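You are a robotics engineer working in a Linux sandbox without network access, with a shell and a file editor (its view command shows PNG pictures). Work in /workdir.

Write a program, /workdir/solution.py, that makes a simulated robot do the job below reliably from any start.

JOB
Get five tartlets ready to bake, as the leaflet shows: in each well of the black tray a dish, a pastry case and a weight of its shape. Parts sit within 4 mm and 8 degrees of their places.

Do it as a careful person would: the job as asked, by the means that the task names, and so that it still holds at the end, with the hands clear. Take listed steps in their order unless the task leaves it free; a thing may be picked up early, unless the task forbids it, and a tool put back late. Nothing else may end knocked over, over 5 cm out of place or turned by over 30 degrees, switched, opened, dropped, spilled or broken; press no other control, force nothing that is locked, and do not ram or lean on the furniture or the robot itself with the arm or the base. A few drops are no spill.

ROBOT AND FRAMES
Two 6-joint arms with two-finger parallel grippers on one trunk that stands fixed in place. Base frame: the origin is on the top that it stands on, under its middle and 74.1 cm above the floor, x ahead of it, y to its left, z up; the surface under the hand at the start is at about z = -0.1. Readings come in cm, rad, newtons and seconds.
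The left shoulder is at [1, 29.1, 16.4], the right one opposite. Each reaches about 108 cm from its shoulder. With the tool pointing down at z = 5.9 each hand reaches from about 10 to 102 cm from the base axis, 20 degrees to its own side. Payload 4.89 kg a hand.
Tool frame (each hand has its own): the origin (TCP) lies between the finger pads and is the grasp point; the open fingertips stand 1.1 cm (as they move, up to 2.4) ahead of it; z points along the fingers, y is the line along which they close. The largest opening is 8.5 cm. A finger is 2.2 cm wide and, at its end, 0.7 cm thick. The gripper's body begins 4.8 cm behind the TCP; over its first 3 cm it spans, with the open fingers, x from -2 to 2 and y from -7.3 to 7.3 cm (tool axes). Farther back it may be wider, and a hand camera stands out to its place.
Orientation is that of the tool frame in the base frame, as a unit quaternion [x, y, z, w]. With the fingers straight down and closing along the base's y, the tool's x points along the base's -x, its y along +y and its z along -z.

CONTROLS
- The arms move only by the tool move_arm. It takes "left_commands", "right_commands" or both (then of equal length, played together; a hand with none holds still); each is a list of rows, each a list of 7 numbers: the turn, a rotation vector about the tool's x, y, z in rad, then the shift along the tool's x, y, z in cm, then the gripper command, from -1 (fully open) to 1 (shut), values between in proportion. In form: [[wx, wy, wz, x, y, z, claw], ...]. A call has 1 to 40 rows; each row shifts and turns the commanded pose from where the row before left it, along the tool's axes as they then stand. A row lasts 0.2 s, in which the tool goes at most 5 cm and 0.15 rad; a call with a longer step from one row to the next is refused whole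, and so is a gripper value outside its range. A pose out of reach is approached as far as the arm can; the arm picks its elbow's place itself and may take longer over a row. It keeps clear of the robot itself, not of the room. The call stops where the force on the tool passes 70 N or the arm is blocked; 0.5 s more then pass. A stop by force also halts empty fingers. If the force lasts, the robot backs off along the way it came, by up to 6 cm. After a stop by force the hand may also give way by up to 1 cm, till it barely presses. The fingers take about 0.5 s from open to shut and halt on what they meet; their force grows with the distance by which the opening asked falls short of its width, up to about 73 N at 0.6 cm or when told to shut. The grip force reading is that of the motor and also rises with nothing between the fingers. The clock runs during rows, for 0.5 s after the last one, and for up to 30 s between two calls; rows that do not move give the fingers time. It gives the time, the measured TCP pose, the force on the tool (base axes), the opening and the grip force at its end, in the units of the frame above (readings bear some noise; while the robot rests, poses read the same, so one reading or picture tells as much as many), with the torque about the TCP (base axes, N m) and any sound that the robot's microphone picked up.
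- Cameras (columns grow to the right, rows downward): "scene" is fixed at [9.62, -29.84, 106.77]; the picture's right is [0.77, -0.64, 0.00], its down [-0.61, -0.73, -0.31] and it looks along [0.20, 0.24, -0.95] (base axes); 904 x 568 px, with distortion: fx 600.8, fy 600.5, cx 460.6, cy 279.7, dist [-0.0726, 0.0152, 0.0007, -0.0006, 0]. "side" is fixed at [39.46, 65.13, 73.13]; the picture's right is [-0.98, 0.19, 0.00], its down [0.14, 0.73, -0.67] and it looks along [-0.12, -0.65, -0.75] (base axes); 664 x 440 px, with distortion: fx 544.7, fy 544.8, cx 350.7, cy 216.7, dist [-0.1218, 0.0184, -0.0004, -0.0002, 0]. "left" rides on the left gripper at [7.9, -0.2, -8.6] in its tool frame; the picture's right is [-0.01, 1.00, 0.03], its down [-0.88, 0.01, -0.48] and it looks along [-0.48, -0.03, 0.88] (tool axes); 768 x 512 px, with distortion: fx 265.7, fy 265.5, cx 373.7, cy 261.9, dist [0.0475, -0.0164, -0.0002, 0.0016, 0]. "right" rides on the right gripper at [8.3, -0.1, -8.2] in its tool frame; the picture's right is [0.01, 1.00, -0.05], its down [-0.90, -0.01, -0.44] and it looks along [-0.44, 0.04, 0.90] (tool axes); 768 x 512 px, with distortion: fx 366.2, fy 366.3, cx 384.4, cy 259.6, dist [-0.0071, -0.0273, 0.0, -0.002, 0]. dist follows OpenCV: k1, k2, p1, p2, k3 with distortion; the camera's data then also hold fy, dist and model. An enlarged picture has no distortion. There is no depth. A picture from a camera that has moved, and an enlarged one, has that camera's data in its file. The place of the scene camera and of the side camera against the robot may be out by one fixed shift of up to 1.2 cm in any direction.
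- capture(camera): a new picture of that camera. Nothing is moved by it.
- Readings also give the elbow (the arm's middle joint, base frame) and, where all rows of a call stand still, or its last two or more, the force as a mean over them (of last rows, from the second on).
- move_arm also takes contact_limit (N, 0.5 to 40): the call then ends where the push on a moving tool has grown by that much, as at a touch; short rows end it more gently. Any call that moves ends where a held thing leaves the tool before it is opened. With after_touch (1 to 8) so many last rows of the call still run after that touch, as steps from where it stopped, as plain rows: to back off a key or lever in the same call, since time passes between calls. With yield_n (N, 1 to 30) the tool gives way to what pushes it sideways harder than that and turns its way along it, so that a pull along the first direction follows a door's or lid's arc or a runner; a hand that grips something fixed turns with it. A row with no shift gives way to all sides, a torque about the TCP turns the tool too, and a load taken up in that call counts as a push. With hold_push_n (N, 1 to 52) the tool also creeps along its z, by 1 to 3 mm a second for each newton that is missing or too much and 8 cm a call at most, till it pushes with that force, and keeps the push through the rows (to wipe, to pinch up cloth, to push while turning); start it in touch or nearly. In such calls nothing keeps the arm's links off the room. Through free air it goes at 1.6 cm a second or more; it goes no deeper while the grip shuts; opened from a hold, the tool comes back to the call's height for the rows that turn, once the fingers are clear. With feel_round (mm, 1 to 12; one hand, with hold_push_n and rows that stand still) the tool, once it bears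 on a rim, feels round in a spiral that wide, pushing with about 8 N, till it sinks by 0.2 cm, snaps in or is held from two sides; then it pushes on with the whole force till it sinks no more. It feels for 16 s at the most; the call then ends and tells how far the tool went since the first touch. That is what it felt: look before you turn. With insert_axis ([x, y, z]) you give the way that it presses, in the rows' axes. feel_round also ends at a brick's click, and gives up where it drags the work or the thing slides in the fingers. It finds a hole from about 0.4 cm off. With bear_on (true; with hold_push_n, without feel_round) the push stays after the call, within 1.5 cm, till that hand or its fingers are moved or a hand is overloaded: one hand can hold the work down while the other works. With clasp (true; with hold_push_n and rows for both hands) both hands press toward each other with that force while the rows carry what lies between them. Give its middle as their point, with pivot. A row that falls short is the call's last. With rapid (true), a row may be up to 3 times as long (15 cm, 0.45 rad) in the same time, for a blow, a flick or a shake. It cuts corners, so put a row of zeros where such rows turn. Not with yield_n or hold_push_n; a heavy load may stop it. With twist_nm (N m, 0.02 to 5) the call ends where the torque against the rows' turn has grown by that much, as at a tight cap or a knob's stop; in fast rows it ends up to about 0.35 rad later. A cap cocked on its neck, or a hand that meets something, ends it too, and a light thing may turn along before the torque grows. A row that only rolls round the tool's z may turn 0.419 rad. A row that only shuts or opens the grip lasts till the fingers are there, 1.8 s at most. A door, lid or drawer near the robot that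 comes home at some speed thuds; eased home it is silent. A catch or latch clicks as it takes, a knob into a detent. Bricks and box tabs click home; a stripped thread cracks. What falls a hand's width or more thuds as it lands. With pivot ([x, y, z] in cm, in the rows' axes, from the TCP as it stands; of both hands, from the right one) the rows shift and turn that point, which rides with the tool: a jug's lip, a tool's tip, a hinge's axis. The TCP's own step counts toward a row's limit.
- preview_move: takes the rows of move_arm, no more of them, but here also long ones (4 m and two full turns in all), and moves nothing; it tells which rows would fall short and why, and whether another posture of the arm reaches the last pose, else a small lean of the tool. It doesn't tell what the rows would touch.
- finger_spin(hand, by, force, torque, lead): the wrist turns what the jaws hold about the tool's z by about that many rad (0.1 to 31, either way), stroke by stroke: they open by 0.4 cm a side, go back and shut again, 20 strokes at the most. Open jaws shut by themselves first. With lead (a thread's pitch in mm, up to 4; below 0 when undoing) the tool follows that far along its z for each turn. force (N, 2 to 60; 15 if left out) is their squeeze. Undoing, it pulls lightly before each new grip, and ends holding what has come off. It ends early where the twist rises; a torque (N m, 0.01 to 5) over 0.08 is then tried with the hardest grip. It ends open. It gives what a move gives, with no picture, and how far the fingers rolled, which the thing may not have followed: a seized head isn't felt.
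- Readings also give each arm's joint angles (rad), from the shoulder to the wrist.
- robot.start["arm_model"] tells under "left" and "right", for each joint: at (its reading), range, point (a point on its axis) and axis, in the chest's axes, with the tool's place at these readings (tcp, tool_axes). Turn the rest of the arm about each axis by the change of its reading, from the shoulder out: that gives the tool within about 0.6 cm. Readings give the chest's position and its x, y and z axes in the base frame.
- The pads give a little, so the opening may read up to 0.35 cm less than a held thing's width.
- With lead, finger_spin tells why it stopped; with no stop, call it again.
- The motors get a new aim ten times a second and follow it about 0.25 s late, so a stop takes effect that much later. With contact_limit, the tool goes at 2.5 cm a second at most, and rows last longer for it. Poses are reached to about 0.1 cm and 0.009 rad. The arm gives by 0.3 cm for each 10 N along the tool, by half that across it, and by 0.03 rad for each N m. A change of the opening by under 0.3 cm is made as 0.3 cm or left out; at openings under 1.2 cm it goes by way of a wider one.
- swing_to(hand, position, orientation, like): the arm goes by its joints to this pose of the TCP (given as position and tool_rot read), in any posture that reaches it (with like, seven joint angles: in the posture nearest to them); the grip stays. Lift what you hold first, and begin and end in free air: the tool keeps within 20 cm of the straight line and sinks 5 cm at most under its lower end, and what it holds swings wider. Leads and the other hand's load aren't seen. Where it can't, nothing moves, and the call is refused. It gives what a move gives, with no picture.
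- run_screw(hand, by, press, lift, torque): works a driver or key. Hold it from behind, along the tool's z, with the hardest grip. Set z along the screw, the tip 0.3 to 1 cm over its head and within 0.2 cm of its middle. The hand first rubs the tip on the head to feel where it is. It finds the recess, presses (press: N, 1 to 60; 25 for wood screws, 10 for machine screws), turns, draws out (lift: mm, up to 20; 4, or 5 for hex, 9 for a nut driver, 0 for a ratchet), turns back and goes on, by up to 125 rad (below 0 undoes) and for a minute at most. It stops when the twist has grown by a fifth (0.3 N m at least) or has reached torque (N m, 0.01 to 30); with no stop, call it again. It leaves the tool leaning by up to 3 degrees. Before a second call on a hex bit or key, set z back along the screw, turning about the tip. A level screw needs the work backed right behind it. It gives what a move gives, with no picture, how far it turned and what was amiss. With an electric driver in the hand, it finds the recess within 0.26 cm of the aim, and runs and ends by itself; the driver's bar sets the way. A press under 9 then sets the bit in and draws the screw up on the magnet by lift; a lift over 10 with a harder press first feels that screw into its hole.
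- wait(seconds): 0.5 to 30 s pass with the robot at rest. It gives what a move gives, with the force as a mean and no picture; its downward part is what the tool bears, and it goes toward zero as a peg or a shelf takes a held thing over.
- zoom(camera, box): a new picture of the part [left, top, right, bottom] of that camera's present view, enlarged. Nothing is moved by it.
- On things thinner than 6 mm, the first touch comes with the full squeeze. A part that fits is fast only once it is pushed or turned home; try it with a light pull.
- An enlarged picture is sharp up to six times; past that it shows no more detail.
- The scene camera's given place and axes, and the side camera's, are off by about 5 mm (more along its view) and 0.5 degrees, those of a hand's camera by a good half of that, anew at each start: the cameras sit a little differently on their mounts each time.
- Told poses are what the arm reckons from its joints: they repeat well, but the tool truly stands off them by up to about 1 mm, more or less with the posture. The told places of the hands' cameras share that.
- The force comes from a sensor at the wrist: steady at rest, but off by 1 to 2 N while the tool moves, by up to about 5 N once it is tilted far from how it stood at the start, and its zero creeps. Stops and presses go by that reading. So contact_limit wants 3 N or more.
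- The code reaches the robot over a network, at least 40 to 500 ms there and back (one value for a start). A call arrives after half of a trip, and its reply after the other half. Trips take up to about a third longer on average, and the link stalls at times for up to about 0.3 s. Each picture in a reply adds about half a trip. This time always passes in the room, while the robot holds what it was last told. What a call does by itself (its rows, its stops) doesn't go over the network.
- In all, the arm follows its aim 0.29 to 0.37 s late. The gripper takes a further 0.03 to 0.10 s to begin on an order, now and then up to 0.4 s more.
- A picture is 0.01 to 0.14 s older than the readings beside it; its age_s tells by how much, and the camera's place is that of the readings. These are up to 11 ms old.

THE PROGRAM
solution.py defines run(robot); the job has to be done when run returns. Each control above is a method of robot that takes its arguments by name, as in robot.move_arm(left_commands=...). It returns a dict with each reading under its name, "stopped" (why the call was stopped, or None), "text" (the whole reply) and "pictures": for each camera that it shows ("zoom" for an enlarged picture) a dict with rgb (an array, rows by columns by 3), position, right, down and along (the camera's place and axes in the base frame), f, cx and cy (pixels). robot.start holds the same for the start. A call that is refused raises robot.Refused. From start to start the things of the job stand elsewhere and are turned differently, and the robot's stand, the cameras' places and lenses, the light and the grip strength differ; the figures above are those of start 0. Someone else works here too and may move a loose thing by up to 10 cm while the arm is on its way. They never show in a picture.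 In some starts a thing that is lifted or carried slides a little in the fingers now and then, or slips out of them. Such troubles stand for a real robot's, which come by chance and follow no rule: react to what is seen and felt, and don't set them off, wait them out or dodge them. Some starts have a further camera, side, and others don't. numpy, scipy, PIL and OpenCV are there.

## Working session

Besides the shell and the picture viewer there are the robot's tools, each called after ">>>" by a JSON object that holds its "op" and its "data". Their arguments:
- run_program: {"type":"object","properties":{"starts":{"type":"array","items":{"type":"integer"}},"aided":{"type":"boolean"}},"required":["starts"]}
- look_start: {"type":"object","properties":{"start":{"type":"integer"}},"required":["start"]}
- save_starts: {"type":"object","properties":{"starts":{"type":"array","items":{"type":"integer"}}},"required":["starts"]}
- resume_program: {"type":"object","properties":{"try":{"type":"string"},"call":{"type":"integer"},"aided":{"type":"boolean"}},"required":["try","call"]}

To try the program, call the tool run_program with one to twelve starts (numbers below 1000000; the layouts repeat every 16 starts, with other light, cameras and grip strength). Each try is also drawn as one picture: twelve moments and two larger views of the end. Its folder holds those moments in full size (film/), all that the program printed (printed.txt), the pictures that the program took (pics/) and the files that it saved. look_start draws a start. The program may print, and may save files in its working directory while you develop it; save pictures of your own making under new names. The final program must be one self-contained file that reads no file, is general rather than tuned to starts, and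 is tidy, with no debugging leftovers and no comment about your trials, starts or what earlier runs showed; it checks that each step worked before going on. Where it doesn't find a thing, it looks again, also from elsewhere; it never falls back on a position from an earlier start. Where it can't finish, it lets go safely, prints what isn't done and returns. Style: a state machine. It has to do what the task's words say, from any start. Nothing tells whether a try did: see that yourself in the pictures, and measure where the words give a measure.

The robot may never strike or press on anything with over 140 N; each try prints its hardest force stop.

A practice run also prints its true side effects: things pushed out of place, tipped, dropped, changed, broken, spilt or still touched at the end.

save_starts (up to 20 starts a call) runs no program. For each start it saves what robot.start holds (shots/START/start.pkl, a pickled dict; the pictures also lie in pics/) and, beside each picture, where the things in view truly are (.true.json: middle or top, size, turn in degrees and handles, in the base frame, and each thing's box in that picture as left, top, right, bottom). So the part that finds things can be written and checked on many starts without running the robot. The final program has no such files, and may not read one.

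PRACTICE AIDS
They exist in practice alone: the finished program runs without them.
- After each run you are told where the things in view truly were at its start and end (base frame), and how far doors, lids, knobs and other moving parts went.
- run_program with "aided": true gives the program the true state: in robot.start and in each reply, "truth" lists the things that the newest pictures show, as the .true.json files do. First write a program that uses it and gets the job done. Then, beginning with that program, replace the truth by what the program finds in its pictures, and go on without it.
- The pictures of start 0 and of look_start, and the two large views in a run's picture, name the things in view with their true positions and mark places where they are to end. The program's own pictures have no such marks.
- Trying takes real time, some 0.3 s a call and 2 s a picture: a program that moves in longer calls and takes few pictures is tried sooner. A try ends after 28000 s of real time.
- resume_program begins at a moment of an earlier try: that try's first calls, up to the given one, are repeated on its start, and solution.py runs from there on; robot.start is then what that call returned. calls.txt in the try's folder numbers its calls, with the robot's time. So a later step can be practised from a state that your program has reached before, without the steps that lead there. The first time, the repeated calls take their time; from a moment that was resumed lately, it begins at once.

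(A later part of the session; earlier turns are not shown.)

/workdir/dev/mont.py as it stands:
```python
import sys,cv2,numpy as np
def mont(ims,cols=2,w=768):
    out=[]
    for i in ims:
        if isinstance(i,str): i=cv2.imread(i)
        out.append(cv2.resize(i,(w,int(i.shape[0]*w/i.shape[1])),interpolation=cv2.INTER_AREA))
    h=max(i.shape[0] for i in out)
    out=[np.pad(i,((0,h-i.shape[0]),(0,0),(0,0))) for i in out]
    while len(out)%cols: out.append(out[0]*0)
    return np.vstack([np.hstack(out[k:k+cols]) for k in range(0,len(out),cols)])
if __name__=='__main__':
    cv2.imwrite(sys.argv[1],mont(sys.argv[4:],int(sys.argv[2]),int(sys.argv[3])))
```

```bash
cd /workdir && ls -la . src dev runs && cat runs/006_start12/notes.txt && ls runs/006_start12/pics
```

```text
.:
total 60
drwxr-xr-x  8 agent agent  4096 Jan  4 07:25 .
drwxr-xr-x 22 root  root   4096 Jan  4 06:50 ..
drwxr-xr-x  2 agent agent  4096 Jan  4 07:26 dev
drwxr-xr-x  2 agent agent  4096 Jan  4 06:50 pics
drwxr-xr-x  8 agent agent  4096 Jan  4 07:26 runs
drwxr-xr-x 22 agent agent  4096 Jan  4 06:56 shots
-rw-r--r--  1 agent agent 28132 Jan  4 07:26 solution.py
drwxr-xr-x  2 agent agent  4096 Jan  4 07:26 src
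drwxr-xr-x  3 agent agent  4096 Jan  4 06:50 start0

dev:
total 29464
drwxr-xr-x 2 agent agent     4096 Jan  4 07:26 .
drwxr-xr-x 8 agent agent     4096 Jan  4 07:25 ..
-rw-r--r-- 1 agent agent 11325062 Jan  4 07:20 S.pkl
-rw-r--r-- 1 agent agent  2401674 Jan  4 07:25 a.png
-rw-r--r-- 1 agent agent  1055819 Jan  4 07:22 b.png
-rw-r--r-- 1 agent agent     2251 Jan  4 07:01 exp1.py
-rw-r--r-- 1 agent agent     1322 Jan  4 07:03 exp2.py
-rw-r--r-- 1 agent agent     1986 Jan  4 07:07 exp3.py
-rw-r--r-- 1 agent agent     1150 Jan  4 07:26 exp4.py
-rw-r--r-- 1 agent agent     1659 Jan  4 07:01 exp_base.py
-rw-r--r-- 1 agent agent     2358 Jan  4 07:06 k0.py
-rw-r--r-- 1 agent agent      778 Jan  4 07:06 k1.py
-rw-r--r-- 1 agent agent     1764 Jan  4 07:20 k2.py
-rw-r--r-- 1 agent agent     2919 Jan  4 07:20 k3.py
-rw-r--r-- 1 agent agent      998 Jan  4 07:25 lib.py
-rw-r--r-- 1 agent agent  3011321 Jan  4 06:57 m0.png
-rw-r--r-- 1 agent agent  3187458 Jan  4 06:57 m1.png
-rw-r--r-- 1 agent agent  3005092 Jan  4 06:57 m2.png
-rw-r--r-- 1 agent agent  3205116 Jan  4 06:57 m3.png
-rw-r--r-- 1 agent agent  2893525 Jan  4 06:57 m4.png
-rw-r--r-- 1 agent agent      559 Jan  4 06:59 mont.py
-rw-r--r-- 1 agent agent     1349 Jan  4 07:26 rec.py
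-rw-r--r-- 1 agent agent      773 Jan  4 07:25 t1.py
-rw-r--r-- 1 agent agent      382 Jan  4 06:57 util.py
-rw-r--r-- 1 agent agent     1235 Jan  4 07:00 v0.py

runs:
total 32
drwxr-xr-x 8 agent agent 4096 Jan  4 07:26 .
drwxr-xr-x 8 agent agent 4096 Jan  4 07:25 ..
drwxr-xr-x 4 agent agent 4096 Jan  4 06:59 002_start0
drwxr-xr-x 4 agent agent 4096 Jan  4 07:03 003_start16
drwxr-xr-x 4 agent agent 4096 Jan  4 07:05 004_start16
drwxr-xr-x 4 agent agent 4096 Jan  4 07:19 005_start0
drwxr-xr-x 4 agent agent 4096 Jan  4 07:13 005_start4
drwxr-xr-x 4 agent agent 4096 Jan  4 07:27 006_start12

src:
total 40
drwxr-xr-x 2 agent agent  4096 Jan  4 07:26 .
drwxr-xr-x 8 agent agent  4096 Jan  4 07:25 ..
-rw-r--r-- 1 agent agent  6675 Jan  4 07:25 a_things.py
-rw-r--r-- 1 agent agent  8731 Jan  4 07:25 b_vision.py
-rw-r--r-- 1 agent agent 10227 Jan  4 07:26 d_arm.py
[1 t=3] True 9.101276155149876
[2 t=8] True 7.185739997484411
[3 t=10] True 6.173907880441117 [ 0.02701341 -0.03        0.01304897]
[6 t=13] True 6.1739078804411065 [-0.00900447 -0.06       -0.00434966]
[9 t=16] True 10.25974550130558 [-0.03105791 -0.06        0.0183141 ]
[11 t=19] True 12.74421567489486 [-0.01335413 -0.04        0.00465482]
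[13 t=24] True
[14 t=27] True
[15 t=30] True 6.1668428631973935 [0.01861926 0.04       0.05341651]
[18 t=33] True 6.166842863197401 [-0.05311135 -0.01        0.04097786]
[21 t=36] True 10.250010313896311 [-0.06211582 -0.01        0.0366282 ]
[23 t=38] True 12.737992690896604 [-0.11087751  0.03        0.06860159]
[25 t=43] True
000_left.json
000_left.png
000_right.json
000_right.png
000_scene.json
000_scene.png
000_side.json
000_side.png
005_zoom.json
005_zoom.png
006_zoom.json
006_zoom.png
009_zoom.json
009_zoom.png
010_zoom.json
010_zoom.png
012_zoom.json
012_zoom.png
015_zoom.json
015_zoom.png
021_zoom.json
021_zoom.png
022_zoom.json
022_zoom.png
024_zoom.json
024_zoom.png
025_zoom.json
025_zoom.png
028_zoom.json
028_zoom.png
030_zoom.json
030_zoom.png
033_zoom.json
033_zoom.png
```

```bash
cd /workdir && cat src/a_things.py src/b_vision.py
```

```text
"""Gets five tartlets ready to bake: a dish, a pastry case and a weight in each well of the tray.

The hand cameras find every thing by fitting its outline to the edges in their pictures. A planner
picks the arm and the grasp, and a state machine (class Job) does the leaflet's steps in their order
and checks each one. Lengths are in cm, angles in rad, and poses are 4 x 4 matrices in the base frame.
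"""
import itertools
from dataclasses import dataclass, field

import cv2
import numpy as np
from scipy.ndimage import gaussian_filter1d, maximum_filter
from scipy.optimize import least_squares
from scipy.spatial.transform import Rotation

# ---------------------------------------------------------------------------------------------
# Poses
# ---------------------------------------------------------------------------------------------

X, Y, Z = np.eye(3)


def pose_of(position=(0, 0, 0), turn=(0, 0, 0)):
    """The pose (or stack of poses) with this position and rotation vector."""
    position, turn = np.broadcast_arrays(np.asarray(position, float), np.asarray(turn, float))
    pose = np.tile(np.eye(4), position.shape[:-1] + (1, 1))
    pose[..., :3, :3] = Rotation.from_rotvec(turn.copy()).as_matrix()
    pose[..., :3, 3] = position
    return pose


def tool_pose(position, yaw, lean=0.0):
    """A tool that points down; a positive lean, about its closing axis, raises its camera."""
    return pose_of(position, np.multiply.outer(yaw, Z)) @ pose_of(turn=np.multiply.outer(np.pi + lean, Y))


def shifted(pose, shift):
    return pose_of(shift) @ pose


def transform(pose, points):
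    return points @ np.swapaxes(pose[..., :3, :3], -1, -2) + pose[..., None, :3, 3]


def between(a, b):
    """Pose b as seen from pose a."""
    return np.linalg.inv(a) @ b


def turn_of(pose):
    return Rotation.from_matrix(pose[..., :3, :3]).as_rotvec()


def yaw_of(pose):
    return np.arctan2(pose[..., 1, 0] - pose[..., 0, 1], pose[..., 0, 0] + pose[..., 1, 1])


def tilt_of(pose):
    return np.arccos(np.clip(np.abs(pose[..., 2, 2]), 0, 1))


def levelled(pose):
    return pose_of(pose[:3, 3], yaw_of(pose) * Z)


def wrap(angle, period=2 * np.pi):
    return (angle + period / 2) % period - period / 2


def norm(vectors):
    return np.linalg.norm(vectors, axis=-1)


def apart(a, b):
    """The distance between two poses, seen from above."""
    return norm(a[..., :2, 3] - b[..., :2, 3])


def segment_distance(points, a, b):
    along = np.sum((points - a) * (b - a), -1) / np.sum((b - a) ** 2, -1)
    return norm(points - a - np.clip(along, 0, 1)[..., None] * (b - a))


def outline_distance(xy, half, radius):
    """Signed distance to a rectangle with round corners (a circle, if radius equals half)."""
    q = np.abs(xy) - half + np.asarray(radius)[..., None]
    return norm(np.maximum(q, 0)) + np.minimum(q.max(-1), 0) - radius


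# ---------------------------------------------------------------------------------------------
# The things of the job. Each has its origin in the middle of its top.
# ---------------------------------------------------------------------------------------------

EDGE = np.dtype([("point", float, 3), ("normal", float, 3), ("centre", float, 3), ("half", float, 2),
                 ("radius", float), ("bright", float), ("trust", float), ("far_only", bool)])


def outline(centre, half, radius, count, bright, trust=1.0, far_only=False):
    """Points along a level outline. bright is +1 if it is lighter inside, -1 if darker, 0 if either.

    far_only marks outlines that are only clear on their side away from the camera.
    """
    angle = np.linspace(0, 2 * np.pi, 361) + 1e-6
    normal = np.c_[np.cos(angle), np.sin(angle)]
    point = np.sign(normal) * (np.asarray(half) - radius) + radius * normal
    arc = np.r_[0, np.cumsum(norm(np.diff(point, axis=0)))]
    at = (np.arange(count) + 0.5) * arc[-1] / count
    edges = np.zeros(count, EDGE)
    for axis in (0, 1):
        edges["point"][:, axis] = np.interp(at, arc, point[:, axis])
        edges["normal"][:, axis] = np.interp(at, arc, normal[:, axis])
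    edges["point"] += centre
    edges["centre"], edges["half"], edges["radius"] = centre, half, radius
    edges["bright"], edges["trust"], edges["far_only"] = bright, trust, far_only
    return edges


NO_BALLS = np.zeros((0, 4))


@dataclass(eq=False)
class Model:
    layer: str
    shape: str
    height: float
    edges: np.ndarray
    solids: list                  # prisms as (half width, corner radius, bottom, top); the widest first
    grip_width: float = 0.0
    blockers: np.ndarray = field(default_factory=NO_BALLS.copy)    # balls that can hide its own edges

    @property
    def name(self):
        return f"{self.shape} {self.layer}"

    @property
    def half(self):
        return self.solids[0][0]


def cup_model(layer, shape, width, height):
    half, rim = width / 2, 0.17
    corner = half if shape == "round" else 1.1
    edges = np.r_[outline((0, 0, 0), half - 0.03, corner - 0.03, 64, +1),
                  outline((0, 0, 0), half - 0.03 - rim, corner - 0.03 - rim, 48, -1, trust=0.5)]
    return Model(layer, shape, height, edges, [(half, corner, -height, 0)], width)


def weight_model(shape, width):
    half, height, plate, knob = width / 2, 3.8, -3.3, 0.75
    corner = half if shape == "round" else 0.85
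    edges = np.r_[outline((0, 0, plate), half - 0.05, corner - 0.05, 64, +1),
                  outline((0, 0, -0.05), knob - 0.1, knob - 0.1, 24, +1, trust=0.7)]
    blockers = np.array([[0, 0, z, 0.85] for z in (-0.5, -1.0, -1.5)] + [[0, 0, -2.4, 0.55]])
    return Model("weight", shape, height, edges, [(half, corner, -height, plate), (knob, knob, plate, 0)],
                 2 * knob, blockers)


LAYERS = ("dish", "case", "weight")
MODELS = {(model.layer, model.shape): model for model in (
    cup_model("dish", "round", 5.9, 2.0), cup_model("dish", "square", 5.5, 2.0),
    cup_model("case", "round", 5.4, 2.4), cup_model("case", "square", 5.0, 2.4),
    weight_model("round", 3.9), weight_model("square", 3.5))}
SEAT_HEIGHT = {"dish": 1.33, "case": 2.08, "weight": 3.86}      # of a seated part's top over the tray's
WELLS = (("round", -8.8, 4.2), ("round", 0.0, 4.2), ("round", 8.8, 4.2),
         ("square", -4.4, -4.2), ("square", 4.4, -4.2))
WELL_MOUTH = {"round": (2.8, 2.8), "square": (2.6, 0.9)}
TRAY = Model("tray", "black", 1.1,
             np.concatenate([outline((0, 0, 0), (13.0, 8.0), 1.3, 110, -1, far_only=True)]
                            + [outline((x, y, 0), *WELL_MOUTH[shape], 24, -1, trust=0.6, far_only=True)
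                               for shape, x, y in WELLS]),
             [(np.array([13.0, 8.0]), 1.3, -1.1, 0)])


# ---------------------------------------------------------------------------------------------
# Fitting outlines to pictures
# ---------------------------------------------------------------------------------------------

EDGE_NOISE = 0.05


def camera_pose(picture):
    axes = np.array([picture["right"], picture["down"], picture["along"]], float).T
    return pose_of(picture["position"], Rotation.from_matrix(axes).as_rotvec())


def spread(across, up, tilt, yaw):
    """How far a pose may be off: along its own axes, then about them."""
    return np.array([across, across, up, tilt, tilt, yaw], float)


class View:
    """An enlarged picture (which has no distortion) and the pose of its camera."""

    def __init__(self, picture, pose, blockers=NO_BALLS):
        self.image = cv2.GaussianBlur(np.log(np.asarray(picture["rgb"], np.float32) + 25), (0, 0), 0.7)
        self.focal, self.centre = picture["f"], np.array([picture["cx"], picture["cy"]]) - 0.5
        self.pose, self.blockers = pose, blockers

    @property
    def eye(self):
        return self.pose[:3, 3]

    def project(self, points):
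        local = (points - self.eye) @ self.pose[:3, :3]
        return local[..., :2] / np.maximum(local[..., 2:], 1e-3) * self.focal + self.centre

    def covers(self, points):
        pixels = self.project(points)
        return np.all((pixels > 2) & (pixels < np.array(self.image.shape[1::-1]) - 3), -1)

    def shows(self, points, blockers=NO_BALLS):
        """Which points lie in the picture and behind none of the blocking balls."""
        balls = np.r_[self.blockers, blockers]
        crossed = segment_distance(balls[:, :3], self.eye, points[:, None]) < balls[:, 3]
        outside = norm(points[:, None] - balls[:, :3]) > balls[:, 3] + 0.3
        return self.covers(points) & ~np.any(crossed & outside, 1)

    def colours(self, points):
        """The logarithm of the colour at these points in space."""
        pixels = self.project(points).reshape(len(points), -1, 2).astype(np.float32)
        return cv2.remap(self.image, pixels, None, cv2.INTER_LINEAR,
                         borderMode=cv2.BORDER_REPLICATE).reshape(points.shape)

    def slide(self, point, height):
        """The point at this height that looks the same as the given one."""
        return self.eye + (point - self.eye) * (height - self.eye[2]) / (point[2] - self.eye[2])


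@dataclass(eq=False)
class Sighting:
    """A model as fitted to one view. score is the share of its visible outline that edges confirm."""
    model: Model
    view: View
    pose: np.ndarray
    score: float = 0.0
    visible: float = 0.0
    edges: np.ndarray = None
    rays: np.ndarray = None
    weights: np.ndarray = None


def misfit(edges, pose, scale, eye, rays):
    """How far outside its outline each ray passes."""
    start, rays = (eye - pose[:3, 3]) @ pose[:3, :3] / scale - edges["centre"], rays @ pose[:3, :3]
    hit = start[:, :2] - rays[:, :2] * (start[:, 2] / np.minimum(rays[:, 2], -1e-3))[:, None]
    return outline_distance(hit, edges["half"], edges["radius"])


def find_edges(view, points, normals, tangents, bright, reach):
    """The four strongest edges that cross each normal within reach: their offsets and strengths."""
    step = max(0.02, 0.5 * np.median(norm(points - view.eye)) / view.focal)
    offsets = np.arange(-reach - 4 * step, reach + 4 * step, step)
    lanes = np.array([-2, -1, 0, 1, 2])[:, None] * 1.5 * step
    colours = view.colours(points[:, None, None] + offsets[:, None, None] * normals[:, None, None]
                           + lanes * tangents[:, None, None])
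    across = gaussian_filter1d(colours.mean(2), 1.2, axis=1, order=1)
    along = gaussian_filter1d(colours[:, :, 3] - colours[:, :, 1], 1.2, axis=1) / 3
    contrast = norm(across) + 1e-6
    agrees = -across.sum(-1) / (np.sqrt(3) * contrast) * bright[:, None]
    strength = contrast / (contrast + 0.015) * contrast ** 2 / (contrast ** 2 + 2 * norm(along) ** 2)
    strength *= np.clip(1 + 0.7 * agrees, 0.3, 1)
    before, here, after = contrast[:, :-2], contrast[:, 1:-1], contrast[:, 2:]
    strength = strength[:, 1:-1] * ((here > before) & (here >= after))
    exact = offsets[1:-1] + step * np.clip(0.5 * (after - before) / (2 * here - before - after + 1e-9), -1, 1)
    best = np.argsort(-strength, 1)[:, :4]
    return np.take_along_axis(exact, best, 1), np.take_along_axis(strength, best, 1)


def best_change(slopes, offsets, strengths, trust, done, limits, guesses):
    """The change of pose that the edges support best, and each point's edge and support after it.

    Each guess starts from a few edges drawn at random, and then settles on the edges near it.
    """
    count = len(slopes)
    rng = np.random.default_rng(0)
    rows = np.arange(count)
    outer = (slopes[:, :, None] * slopes[:, None]).reshape(count, -1)

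    def solve(weights, targets, noise):
        pull = (noise / limits) ** 2
        matrix = (weights @ outer).reshape(-1, 6, 6) + np.diag(pull)
        return np.linalg.solve(matrix, (-(weights * targets) @ slopes - pull * done)[..., None])[..., 0]

    def support(changes, noise):
        near = strengths * np.exp(-0.5 * ((offsets + (changes @ slopes.T)[..., None]) / noise) ** 2)
        return offsets[rows, near.argmax(-1)], near.max(-1)

    drawn = (strengths ** 2 * rng.random((guesses,) + strengths.shape)).argmax(-1)
    chosen = rng.random((guesses, count)) < rng.uniform(3, 9, (guesses, 1)) * trust / trust.sum()
    chosen[0] = False
    changes = solve(chosen * 1.0, offsets[rows, drawn], 2 * EDGE_NOISE)
    changes[0] = 0
    for noise in EDGE_NOISE * np.array([2, 1.5, 1.5, 1, 1]):
        targets, weights = support(changes, noise)
        changes = solve(weights * trust, targets, 2 * noise)
    targets, weights = support(changes, 1.3 * EDGE_NOISE)
    merit = weights @ trust / trust.sum() - 0.01 * np.sum(((done + changes) / limits) ** 2, 1)
    best = merit.argmax()
    return changes[best], targets[best], weights[best]


def match(view, model, pose, limits, reach, scale=1.0, guesses=150):
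    """Fits the model to the edges that lie within reach of its outline at the given pose."""
    done = np.zeros(6)
    for reach, guesses in ((reach, guesses), (min(reach, 0.4), guesses // 3), (0.2, 1)):
        placed = pose @ np.diag([scale, scale, scale, 1])
        points, normals = transform(placed, model.edges["point"]), model.edges["normal"] @ pose[:3, :3].T
        clear = ~model.edges["far_only"] | (np.sum(normals * (points - view.eye), 1) > 0)
        seen = clear & view.shows(points, np.c_[transform(placed, model.blockers[:, :3]), model.blockers[:, 3]])
        if seen.sum() < 16:
            return Sighting(model, view, pose)
        edges, points, normals = model.edges[seen], points[seen], normals[seen]
        offsets, strengths = find_edges(view, points, normals, np.cross(pose[:3, 2], normals),
                                        edges["bright"], reach)
        probes = pose @ pose_of(1e-3 * np.eye(7, 3), 1e-3 * np.eye(7, 3, -3))
        misfits = np.array([misfit(edges, probe, scale, view.eye, points - view.eye) for probe in probes])
        change, targets, weights = best_change((misfits[:6] - misfits[6]).T / 1e-3, offsets, strengths,
                                               edges["trust"], done, limits, guesses)
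        done += change
        pose = pose @ pose_of(change[:3], change[3:])
    weights = weights * edges["trust"]
    return Sighting(model, view, pose, weights.sum() / edges["trust"].sum(), seen.sum() / clear.sum(),
                    edges, points + targets[:, None] * normals - view.eye, weights)


def fuse(sightings, pose, limits, scale=1.0, scale_limit=0.02):
    """The pose and size that suit several sightings of one thing. Each camera may be a little off."""
    def unpack(x):
        return pose @ pose_of(x[:3] * limits[:3], x[3:6] * limits[3:]), scale + x[6] * scale_limit

    def residuals(x):
        fitted, size = unpack(x)
        out = [x]
        for sighting, error in zip(sightings, x[7:].reshape(-1, 3)):
            eye = sighting.view.eye
            eye = eye + error * 1.5e-4 * norm(eye - pose[:3, 3]) ** 2
            out.append(misfit(sighting.edges, fitted, size, eye, sighting.rays)
                       * np.sqrt(sighting.weights) / (2 * EDGE_NOISE))
        return np.concatenate(out)

    fits = []
    for sighting in sightings[-3:]:
        first = between(pose, sighting.pose)
        start = np.zeros(7 + 3 * len(sightings))
        start[:5] = np.r_[first[:3, 3], np.cross(Z, first[:3, 2])[:2]] / limits[:5]
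        fits.append(least_squares(residuals, start, method="lm", max_nfev=20 * len(start)))
    return unpack(min(fits, key=lambda fit: fit.cost).x)
```

```bash
cd /workdir && cat src/d_arm.py dev/rec.py dev/lib.py dev/exp4.py
```

```text
# ---------------------------------------------------------------------------------------------
# The arms
# ---------------------------------------------------------------------------------------------

SHOULDER_OFFSET, UPPER_ARM, FOREARM, FOREARM_OFFSET = 13.8, 42.5, 39.2, 0.7
WRIST_OFFSET, WRIST_LINK, TOOL_LENGTH = 13.4, 10.0, 24.2
FULL_OPENING, PAD_HALF_WIDTH = 8.5, 1.1
MAST = (13 * Z, np.array([-20.0, 0, 80]), 5.5)
TRUNK = ((-Z, 8 * Z, 5.5), (12 * Z - 8 * X, 12 * Z + 4.5 * X, 3.5), MAST)
MAX_ROWS, MAX_TURN = 40, 0.14


def fingertip(opening):
    """How far the fingertips stand ahead of the TCP at this opening."""
    return np.interp(opening, [1.2, 3.0, 4.3, 5.5, 7.0, 8.5], [2.41, 2.32, 2.18, 1.97, 1.61, 1.05])


def hand_balls(opening):
    """The hand's shape as balls (x, y, z, radius) in the tool frame."""
    tip, side = fingertip(opening), opening / 2
    finger = [(x, side + 0.35, tip - back, 0.4) for x in (-0.75, 0, 0.75) for back in (0.35, 1.0)]
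    finger += [(x, side + 0.75, tip - back, 0.8) for x in (-0.4, 0.4) for back in (1.8, 3.0)]
    finger += [(0, side + 1.3, tip - 4.4, 1.4), (0, 0.6 * side + 3.0, -6.2, 2.0)]
    body = [(0, 0, -9, 4.2), (0, 0, -13, 4.2), (0, 0, -18, 4.5), (0, 0, -24, 5.0), (8.5, 0, -9.5, 3.0)]
    return np.r_[finger, np.multiply(finger, (1, -1, 1, 1)), body]


def line(a, b, count=8):
    """Poses on the straight way from a to b, both included."""
    share = np.linspace(0, 1, count)[:, None]
    change = between(a, b)
    return a @ pose_of(share * change[:3, 3], share * turn_of(change))


def resample(path, step, turn, ease=False):
    """Poses along a path, no more than a step and a turn apart; ease starts and ends it gently."""
    moves = between(path[:-1], path[1:])
    shifts, turns = moves[:, :3, 3], turn_of(moves)
    effort = np.r_[0, np.cumsum(np.maximum(norm(shifts) / step, norm(turns) / turn) + 1e-9)]
    pace = np.ones(int(np.ceil(effort[-1])))
    if ease:
        pace = np.convolve(pace, np.ones(3))
    place = np.interp(np.r_[0, np.cumsum(pace)] / pace.sum() * effort[-1], effort, np.arange(len(path)))
    index = np.minimum(place.astype(int), len(moves) - 1)
    share = (place - index)[:, None]
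    return path[index] @ pose_of(share * shifts[index], share * turns[index])


class Camera:
    """Takes enlarged pictures of a region in space."""

    def __init__(self, robot, name):
        picture = robot.start["pictures"][name]
        self.robot, self.name, self.first_pose = robot, name, camera_pose(picture)
        self.focal, self.centre = picture["f"], np.array([picture["cx"], picture["cy"]])
        self.size = np.array(picture["rgb"].shape[1::-1])

    def enlarge(self, pose, points):
        """A picture of these points, from the camera standing at the given pose."""
        local = transform(np.linalg.inv(pose), points)
        pixels = np.clip(local[:, :2] / np.maximum(local[:, 2:], 1) * self.focal + self.centre, 0, self.size)
        half = self.size / 2 * np.clip(np.max(np.ptp(pixels, axis=0) / self.size), 0.25, 1)
        middle = np.clip((pixels.min(0) + pixels.max(0)) / 2, half, self.size - half)
        box = [int(round(value)) for value in np.r_[middle - half, middle + half]]
        return self.robot.zoom(camera=self.name, box=box)["pictures"]["zoom"]


class Arm:
    """One arm with its gripper and camera. aim is the tool pose that it was last told."""

    def __init__(self, robot, name):
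        model = robot.start["arm_model"][name]
        self.robot, self.name, self.reply = robot, name, robot.start
        self.hub = np.add(model["point"][0], robot.start["chest position"])
        self.inward = -np.sign(self.hub[1])
        self.ranges = np.delete(model["range"], 2, 0)
        self.aim, self.opening = self.measured, FULL_OPENING
        self.camera = Camera(robot, name)
        self.mount = between(self.measured, self.camera.first_pose)
        self.correction = np.eye(4)
        self.ready_pose = tool_pose((36, -22 * self.inward, 30), 0.3 * self.inward)
        self.rest_pose = tool_pose((0, -23 * self.inward, 58), 1.1 * self.inward)
        self.other = None

    @property
    def measured(self):
        return pose_of(self.reply[f"{self.name}_position"],
                       Rotation.from_quat(self.reply[f"{self.name}_tool_rot"]).as_rotvec())

    @property
    def width(self):
        return self.reply[f"{self.name}_width"]

    @property
    def grip_force(self):
        return self.reply[f"{self.name}_gripper_force"]

    def posture(self, poses):
        """For each tool pose: the joint angles, the shoulder's axis, and the upper arm and forearm."""
        tool_x, tool_z = poses[:, :3, 0], poses[:, :3, 2]
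        wrist = poses[:, :3, 3] - TOOL_LENGTH * tool_z - self.hub
        heading = (np.arctan2(wrist[:, 1], wrist[:, 0])
                   - self.inward * np.arcsin(np.minimum(WRIST_OFFSET / norm(wrist[:, :2]), 1)))
        ahead = np.c_[np.cos(heading), np.sin(heading), 0 * heading]
        axis = self.inward * np.cross(Z, ahead)
        link = self.inward * np.cross(tool_z, axis)
        link /= norm(link)[:, None]
        out, up = np.sum((wrist - WRIST_LINK * link) * ahead, 1), (wrist - WRIST_LINK * link)[:, 2]
        elbow = np.arccos(np.clip((out ** 2 + up ** 2 - UPPER_ARM ** 2 - FOREARM ** 2)
                                  / (2 * UPPER_ARM * FOREARM), -1, 1))
        shoulder = np.arctan2(out, up) - np.arctan2(FOREARM * np.sin(elbow), UPPER_ARM + FOREARM * np.cos(elbow))
        pitch = np.arctan2(link[:, 2], np.sum(link * ahead, 1)) + shoulder + elbow
        swing = np.arccos(np.clip(-np.sum(axis * tool_z, 1), -1, 1))
        roll = np.arctan2(np.sum(np.cross(tool_x, link) * tool_z, 1), -np.sum(link * tool_x, 1))
        joints = np.c_[self.inward * heading, shoulder, elbow, pitch, swing, self.inward * roll]
        upper, fore = (length * (np.sin(angle)[:, None] * ahead + np.cos(angle)[:, None] * Z)
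                       for length, angle in ((UPPER_ARM, shoulder), (FOREARM, shoulder + elbow)))
        return joints, axis[:, None], upper[:, None], fore[:, None]

    def keep_out(self, axis, upper):
        """The capsules round this arm's foot, shoulder and upper arm that no hand may enter."""
        shoulder = self.hub + SHOULDER_OFFSET * axis
        return [(self.hub - 17.4 * Z, self.hub - 12 * Z, 10.5), (self.hub - 6.6 * Z, self.hub + Z, 8.5),
                (self.hub + 3 * axis, self.hub + 14.6 * axis, 8.2), (shoulder, shoulder + upper, 9.5)]

    def slack(self, poses, opening):
        """About how many cm each tool pose lies within the arm's reach, with the other arm at rest."""
        joints, axis, upper, fore = self.posture(poses)
        to_ends = np.minimum(joints - self.ranges[:, 0], self.ranges[:, 1] - joints).min(1)
        to_singular = np.minimum(joints[:, 2], np.pi / 2 - np.abs(joints[:, 4] - np.pi / 2)) - 0.4
        tip, knuckle = opening / 2 + 0.2, opening / 4 + 3.0
        balls = np.array([(0, tip, 0.4, 0.7), (0, -tip, 0.4, 0.7), (0, knuckle, -5.2, 1.8),
                          (0, -knuckle, -5.2, 1.8), (0, 0, -10.6, 4.9), (0, 0, -17, 3.7),
                          (0, 0, -TOOL_LENGTH, 3.9), (7.9, 0, -10.5, 1.2)])
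        hand = transform(poses, balls[:, :3])
        elbow = self.hub + upper + FOREARM_OFFSET * axis
        points = np.concatenate([hand, elbow + fore, elbow + fore + (WRIST_OFFSET - FOREARM_OFFSET) * axis], 1)
        radii = np.r_[balls[:, 3], 6.0, 4.3]
        resting = self.other.rest_pose[:3, 3]
        capsules = (self.keep_out(axis, upper) + [(resting + 4 * Z, resting + 25 * Z, 11.0), *TRUNK]
                    + self.other.keep_out(*self.other.posture(self.other.rest_pose[None])[1:3]))
        slacks = [(segment_distance(points, a, b) - radius - radii).min(1) for a, b, radius in capsules]
        slacks += [segment_distance(hand[:, -1:], elbow, elbow + fore)[:, 0] - 9.0,
                   segment_distance(self.hub + upper + SHOULDER_OFFSET * axis, *MAST[:2])[:, 0] - MAST[2] - 6.0,
                   20 * (to_ends - 0.05), 20 * to_singular]
        return np.min(slacks, 0)

    def commands(self, poses):
        moves = between(poses[:-1], poses[1:])
        claw = np.full(len(moves), np.clip(1 - 2 * self.opening / FULL_OPENING, -1, 1))
        return {f"{self.name}_commands": np.c_[turn_of(moves), moves[:, :3, 3], claw].tolist()}

    def can_follow(self, path):
        """Asks the robot whether it reaches all of a path that begins at the present aim."""
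        poses = resample(path, 8.0, 0.4)[:MAX_ROWS + 1]
        return "fall short" not in self.robot.preview_move(**self.commands(poses))["text"]

    def follow(self, path, step=4.5, **options):
        """Moves along a path that begins at the present aim. Tells whether the tool got to its end."""
        poses = resample(path, step, MAX_TURN, ease=step > 1)
        for first in range(0, len(poses) - 1, MAX_ROWS):
            piece = poses[first:first + MAX_ROWS + 1]
            self.reply = self.robot.move_arm(**self.commands(piece), **options)
            error = between(piece[-1], self.measured)
            if self.reply["stopped"] or norm(error[:3, 3]) > 0.35 or norm(turn_of(error)) > 0.04:
                self.aim = self.measured
                return False
            self.aim = piece[-1]
        return True

    def go(self, pose, step=4.5, **options):
        return self.follow(line(self.aim, pose), step, **options)

    def set_opening(self, opening):
        opening = min(opening, FULL_OPENING)
        if abs(opening - self.opening) > 0.29:
            self.opening = opening
            self.reply = self.robot.move_arm(**self.commands(np.array([self.aim, self.aim])))

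    def look(self, points):
        """A view of these points by the hand's camera."""
        picture = self.camera.enlarge(self.measured @ self.mount, points)
        told = camera_pose(picture)
        balls = hand_balls(self.width)[:-1]
        balls[:, :3] = transform(told @ np.linalg.inv(self.mount), balls[:, :3])
        return View(picture, told @ self.correction, balls)

    def tool_in(self, view):
        """The tool's pose when the hand's camera took this view."""
        return view.pose @ np.linalg.inv(self.mount @ self.correction)

# ---- development only: recording wrapper
import pickle as _pk, time as _tm
class _Rec:
    def __init__(s,robot):
        s._r=robot; s.start=robot.start; s.Refused=robot.Refused; s.log=[]; s.truth=robot.start.get('truth'); s.t=0
        s.log.append(dict(call='start',kw={},reply={k:v for k,v in robot.start.items() if k!='pictures'},pics={c:{k:(v.shape if k=='rgb' else v) for k,v in p.items()} for c,p in robot.start['pictures'].items()}))
        s.tag=''; s.notes=open('notes.txt','w')
    def note(s,*a): print(f'[{len(s.log)-1} t={s.t:.0f}]',*a,file=s.notes,flush=True)
    def __getattr__(s,n):
        f=getattr(s._r,n)
        def call(**kw):
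            r=f(**kw); s.t=r.get('t',s.t)
            if r.get('pictures') and r.get('truth') is not None: s.truth=r['truth']
            s.log.append(dict(call=n,kw=kw,tag=s.tag,reply={k:v for k,v in r.items() if k!='pictures'},pics={c:{k:v for k,v in p.items() if k!='rgb'} for c,p in r.get('pictures',{}).items()}))
            if r.get('stopped'): s.note('STOP',r['stopped'][:110])
            if n=='preview_move' and 'fall short' in r['text']: s.note('PREVIEW',r['text'][:170])
            for k in r:
                if 'sound' in k or 'heard' in k or 'microph' in k: s.note('SOUND',k,r[k])
            return r
        return call
    def save(s): _pk.dump(s.log,open('log.pkl','wb'))
import glob,sys,pickle,time
for f in sorted(glob.glob('/workdir/src/[a-y]_*.py')): exec(compile(open(f).read(),f,'exec'))
from mont import mont
np.set_printoptions(precision=2,suppress=True,linewidth=200)
def img(v): return np.clip(np.exp(v.image)-25,0,255).astype(np.uint8)[...,::-1].copy()
def draw(im,s,text=''):
    v=s.view
    if s.edges is not None:
        for p,w,t in zip(v.project(transform(s.pose,s.edges['point'])),s.weights,s.edges['trust']):
            cv2.circle(im,tuple((p*16).round().astype(int)),20,(0,255,0) if w/t>0.35 else (0,0,255),-1,cv2.LINE_AA,4)
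    if text:
        p=v.project(s.pose[:3,3]).astype(int)
        cv2.putText(im,text,(int(p[0])-25,int(p[1])),0,0.45,(0,0,0),3); cv2.putText(im,text,(int(p[0])-25,int(p[1])),0,0.45,(0,255,255),1)
    return im
def tmodel(t):
    w=t['name'].split()
    return TRAY if w[-1]=='tray' else MODELS.get((w[-1],w[0]))
def tpose(t):
    m=tmodel(t); return pose_of(np.array(t['centre'])+[0,0,m.height/2],np.radians(t['yaw'])*Z)
def run(robot):
    R=_Rec(robot)
    arms=[Arm(R,'left'),Arm(R,'right')]; arms[0].other,arms[1].other=arms[1],arms[0]
    for a in arms:
        up=shifted(a.aim,(0,0,36-a.aim[2,3]))
        path=np.r_[line(a.aim,up),line(up,a.ready_pose)]
        if a.name=='right': path=np.r_[path,line(a.ready_pose,a.rest_pose)]
        R.note(a.follow(path),a.slack(path,8.5).min())
    for a in arms:
        if a.name=='right': R.note(a.go(a.ready_pose))
        for x,y in ((38,46),(32,26),(39,12),(30,-4)):
            y*=-a.inward
            p=tool_pose((x,y,27),0.0,0.45)
            sl=a.slack(line(a.aim,p),8.5).min()
            R.note(a.go(p),sl,between(p,a.measured)[:3,3])
            R.tag='survey'; a.look(np.array([[xx,y+dy,0] for xx in (6,50) for dy in (-20,20)]))
            if x in (38,32):
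                R.tag='pads'; a.look(transform(a.measured,np.array([[1.1,yy,zz] for yy in (-5.8,5.8) for zz in (-3.2,2.5)])))
        R.note(a.follow(np.r_[line(a.aim,a.ready_pose),line(a.ready_pose,a.rest_pose)]))
    R.tag='scene'; c=Camera(R,'scene'); c.enlarge(c.first_pose,np.array([[xx,dy,0] for xx in (6,50) for dy in (-55,55)]))
    R.save()
```

```bash
cd /workdir && P=runs/006_start12/pics; python3 dev/mont.py dev/a.png 2 768 $P/005_zoom.png $P/009_zoom.png $P/012_zoom.png $P/015_zoom.png && python3 dev/mont.py dev/b.png 2 768 $P/021_zoom.png $P/024_zoom.png $P/028_zoom.png $P/033_zoom.png && python3 dev/mont.py dev/c.png 2 768 $P/006_zoom.png $P/010_zoom.png $P/022_zoom.png $P/025_zoom.png; rm dev/m?.png
```

```text
(no output)
```

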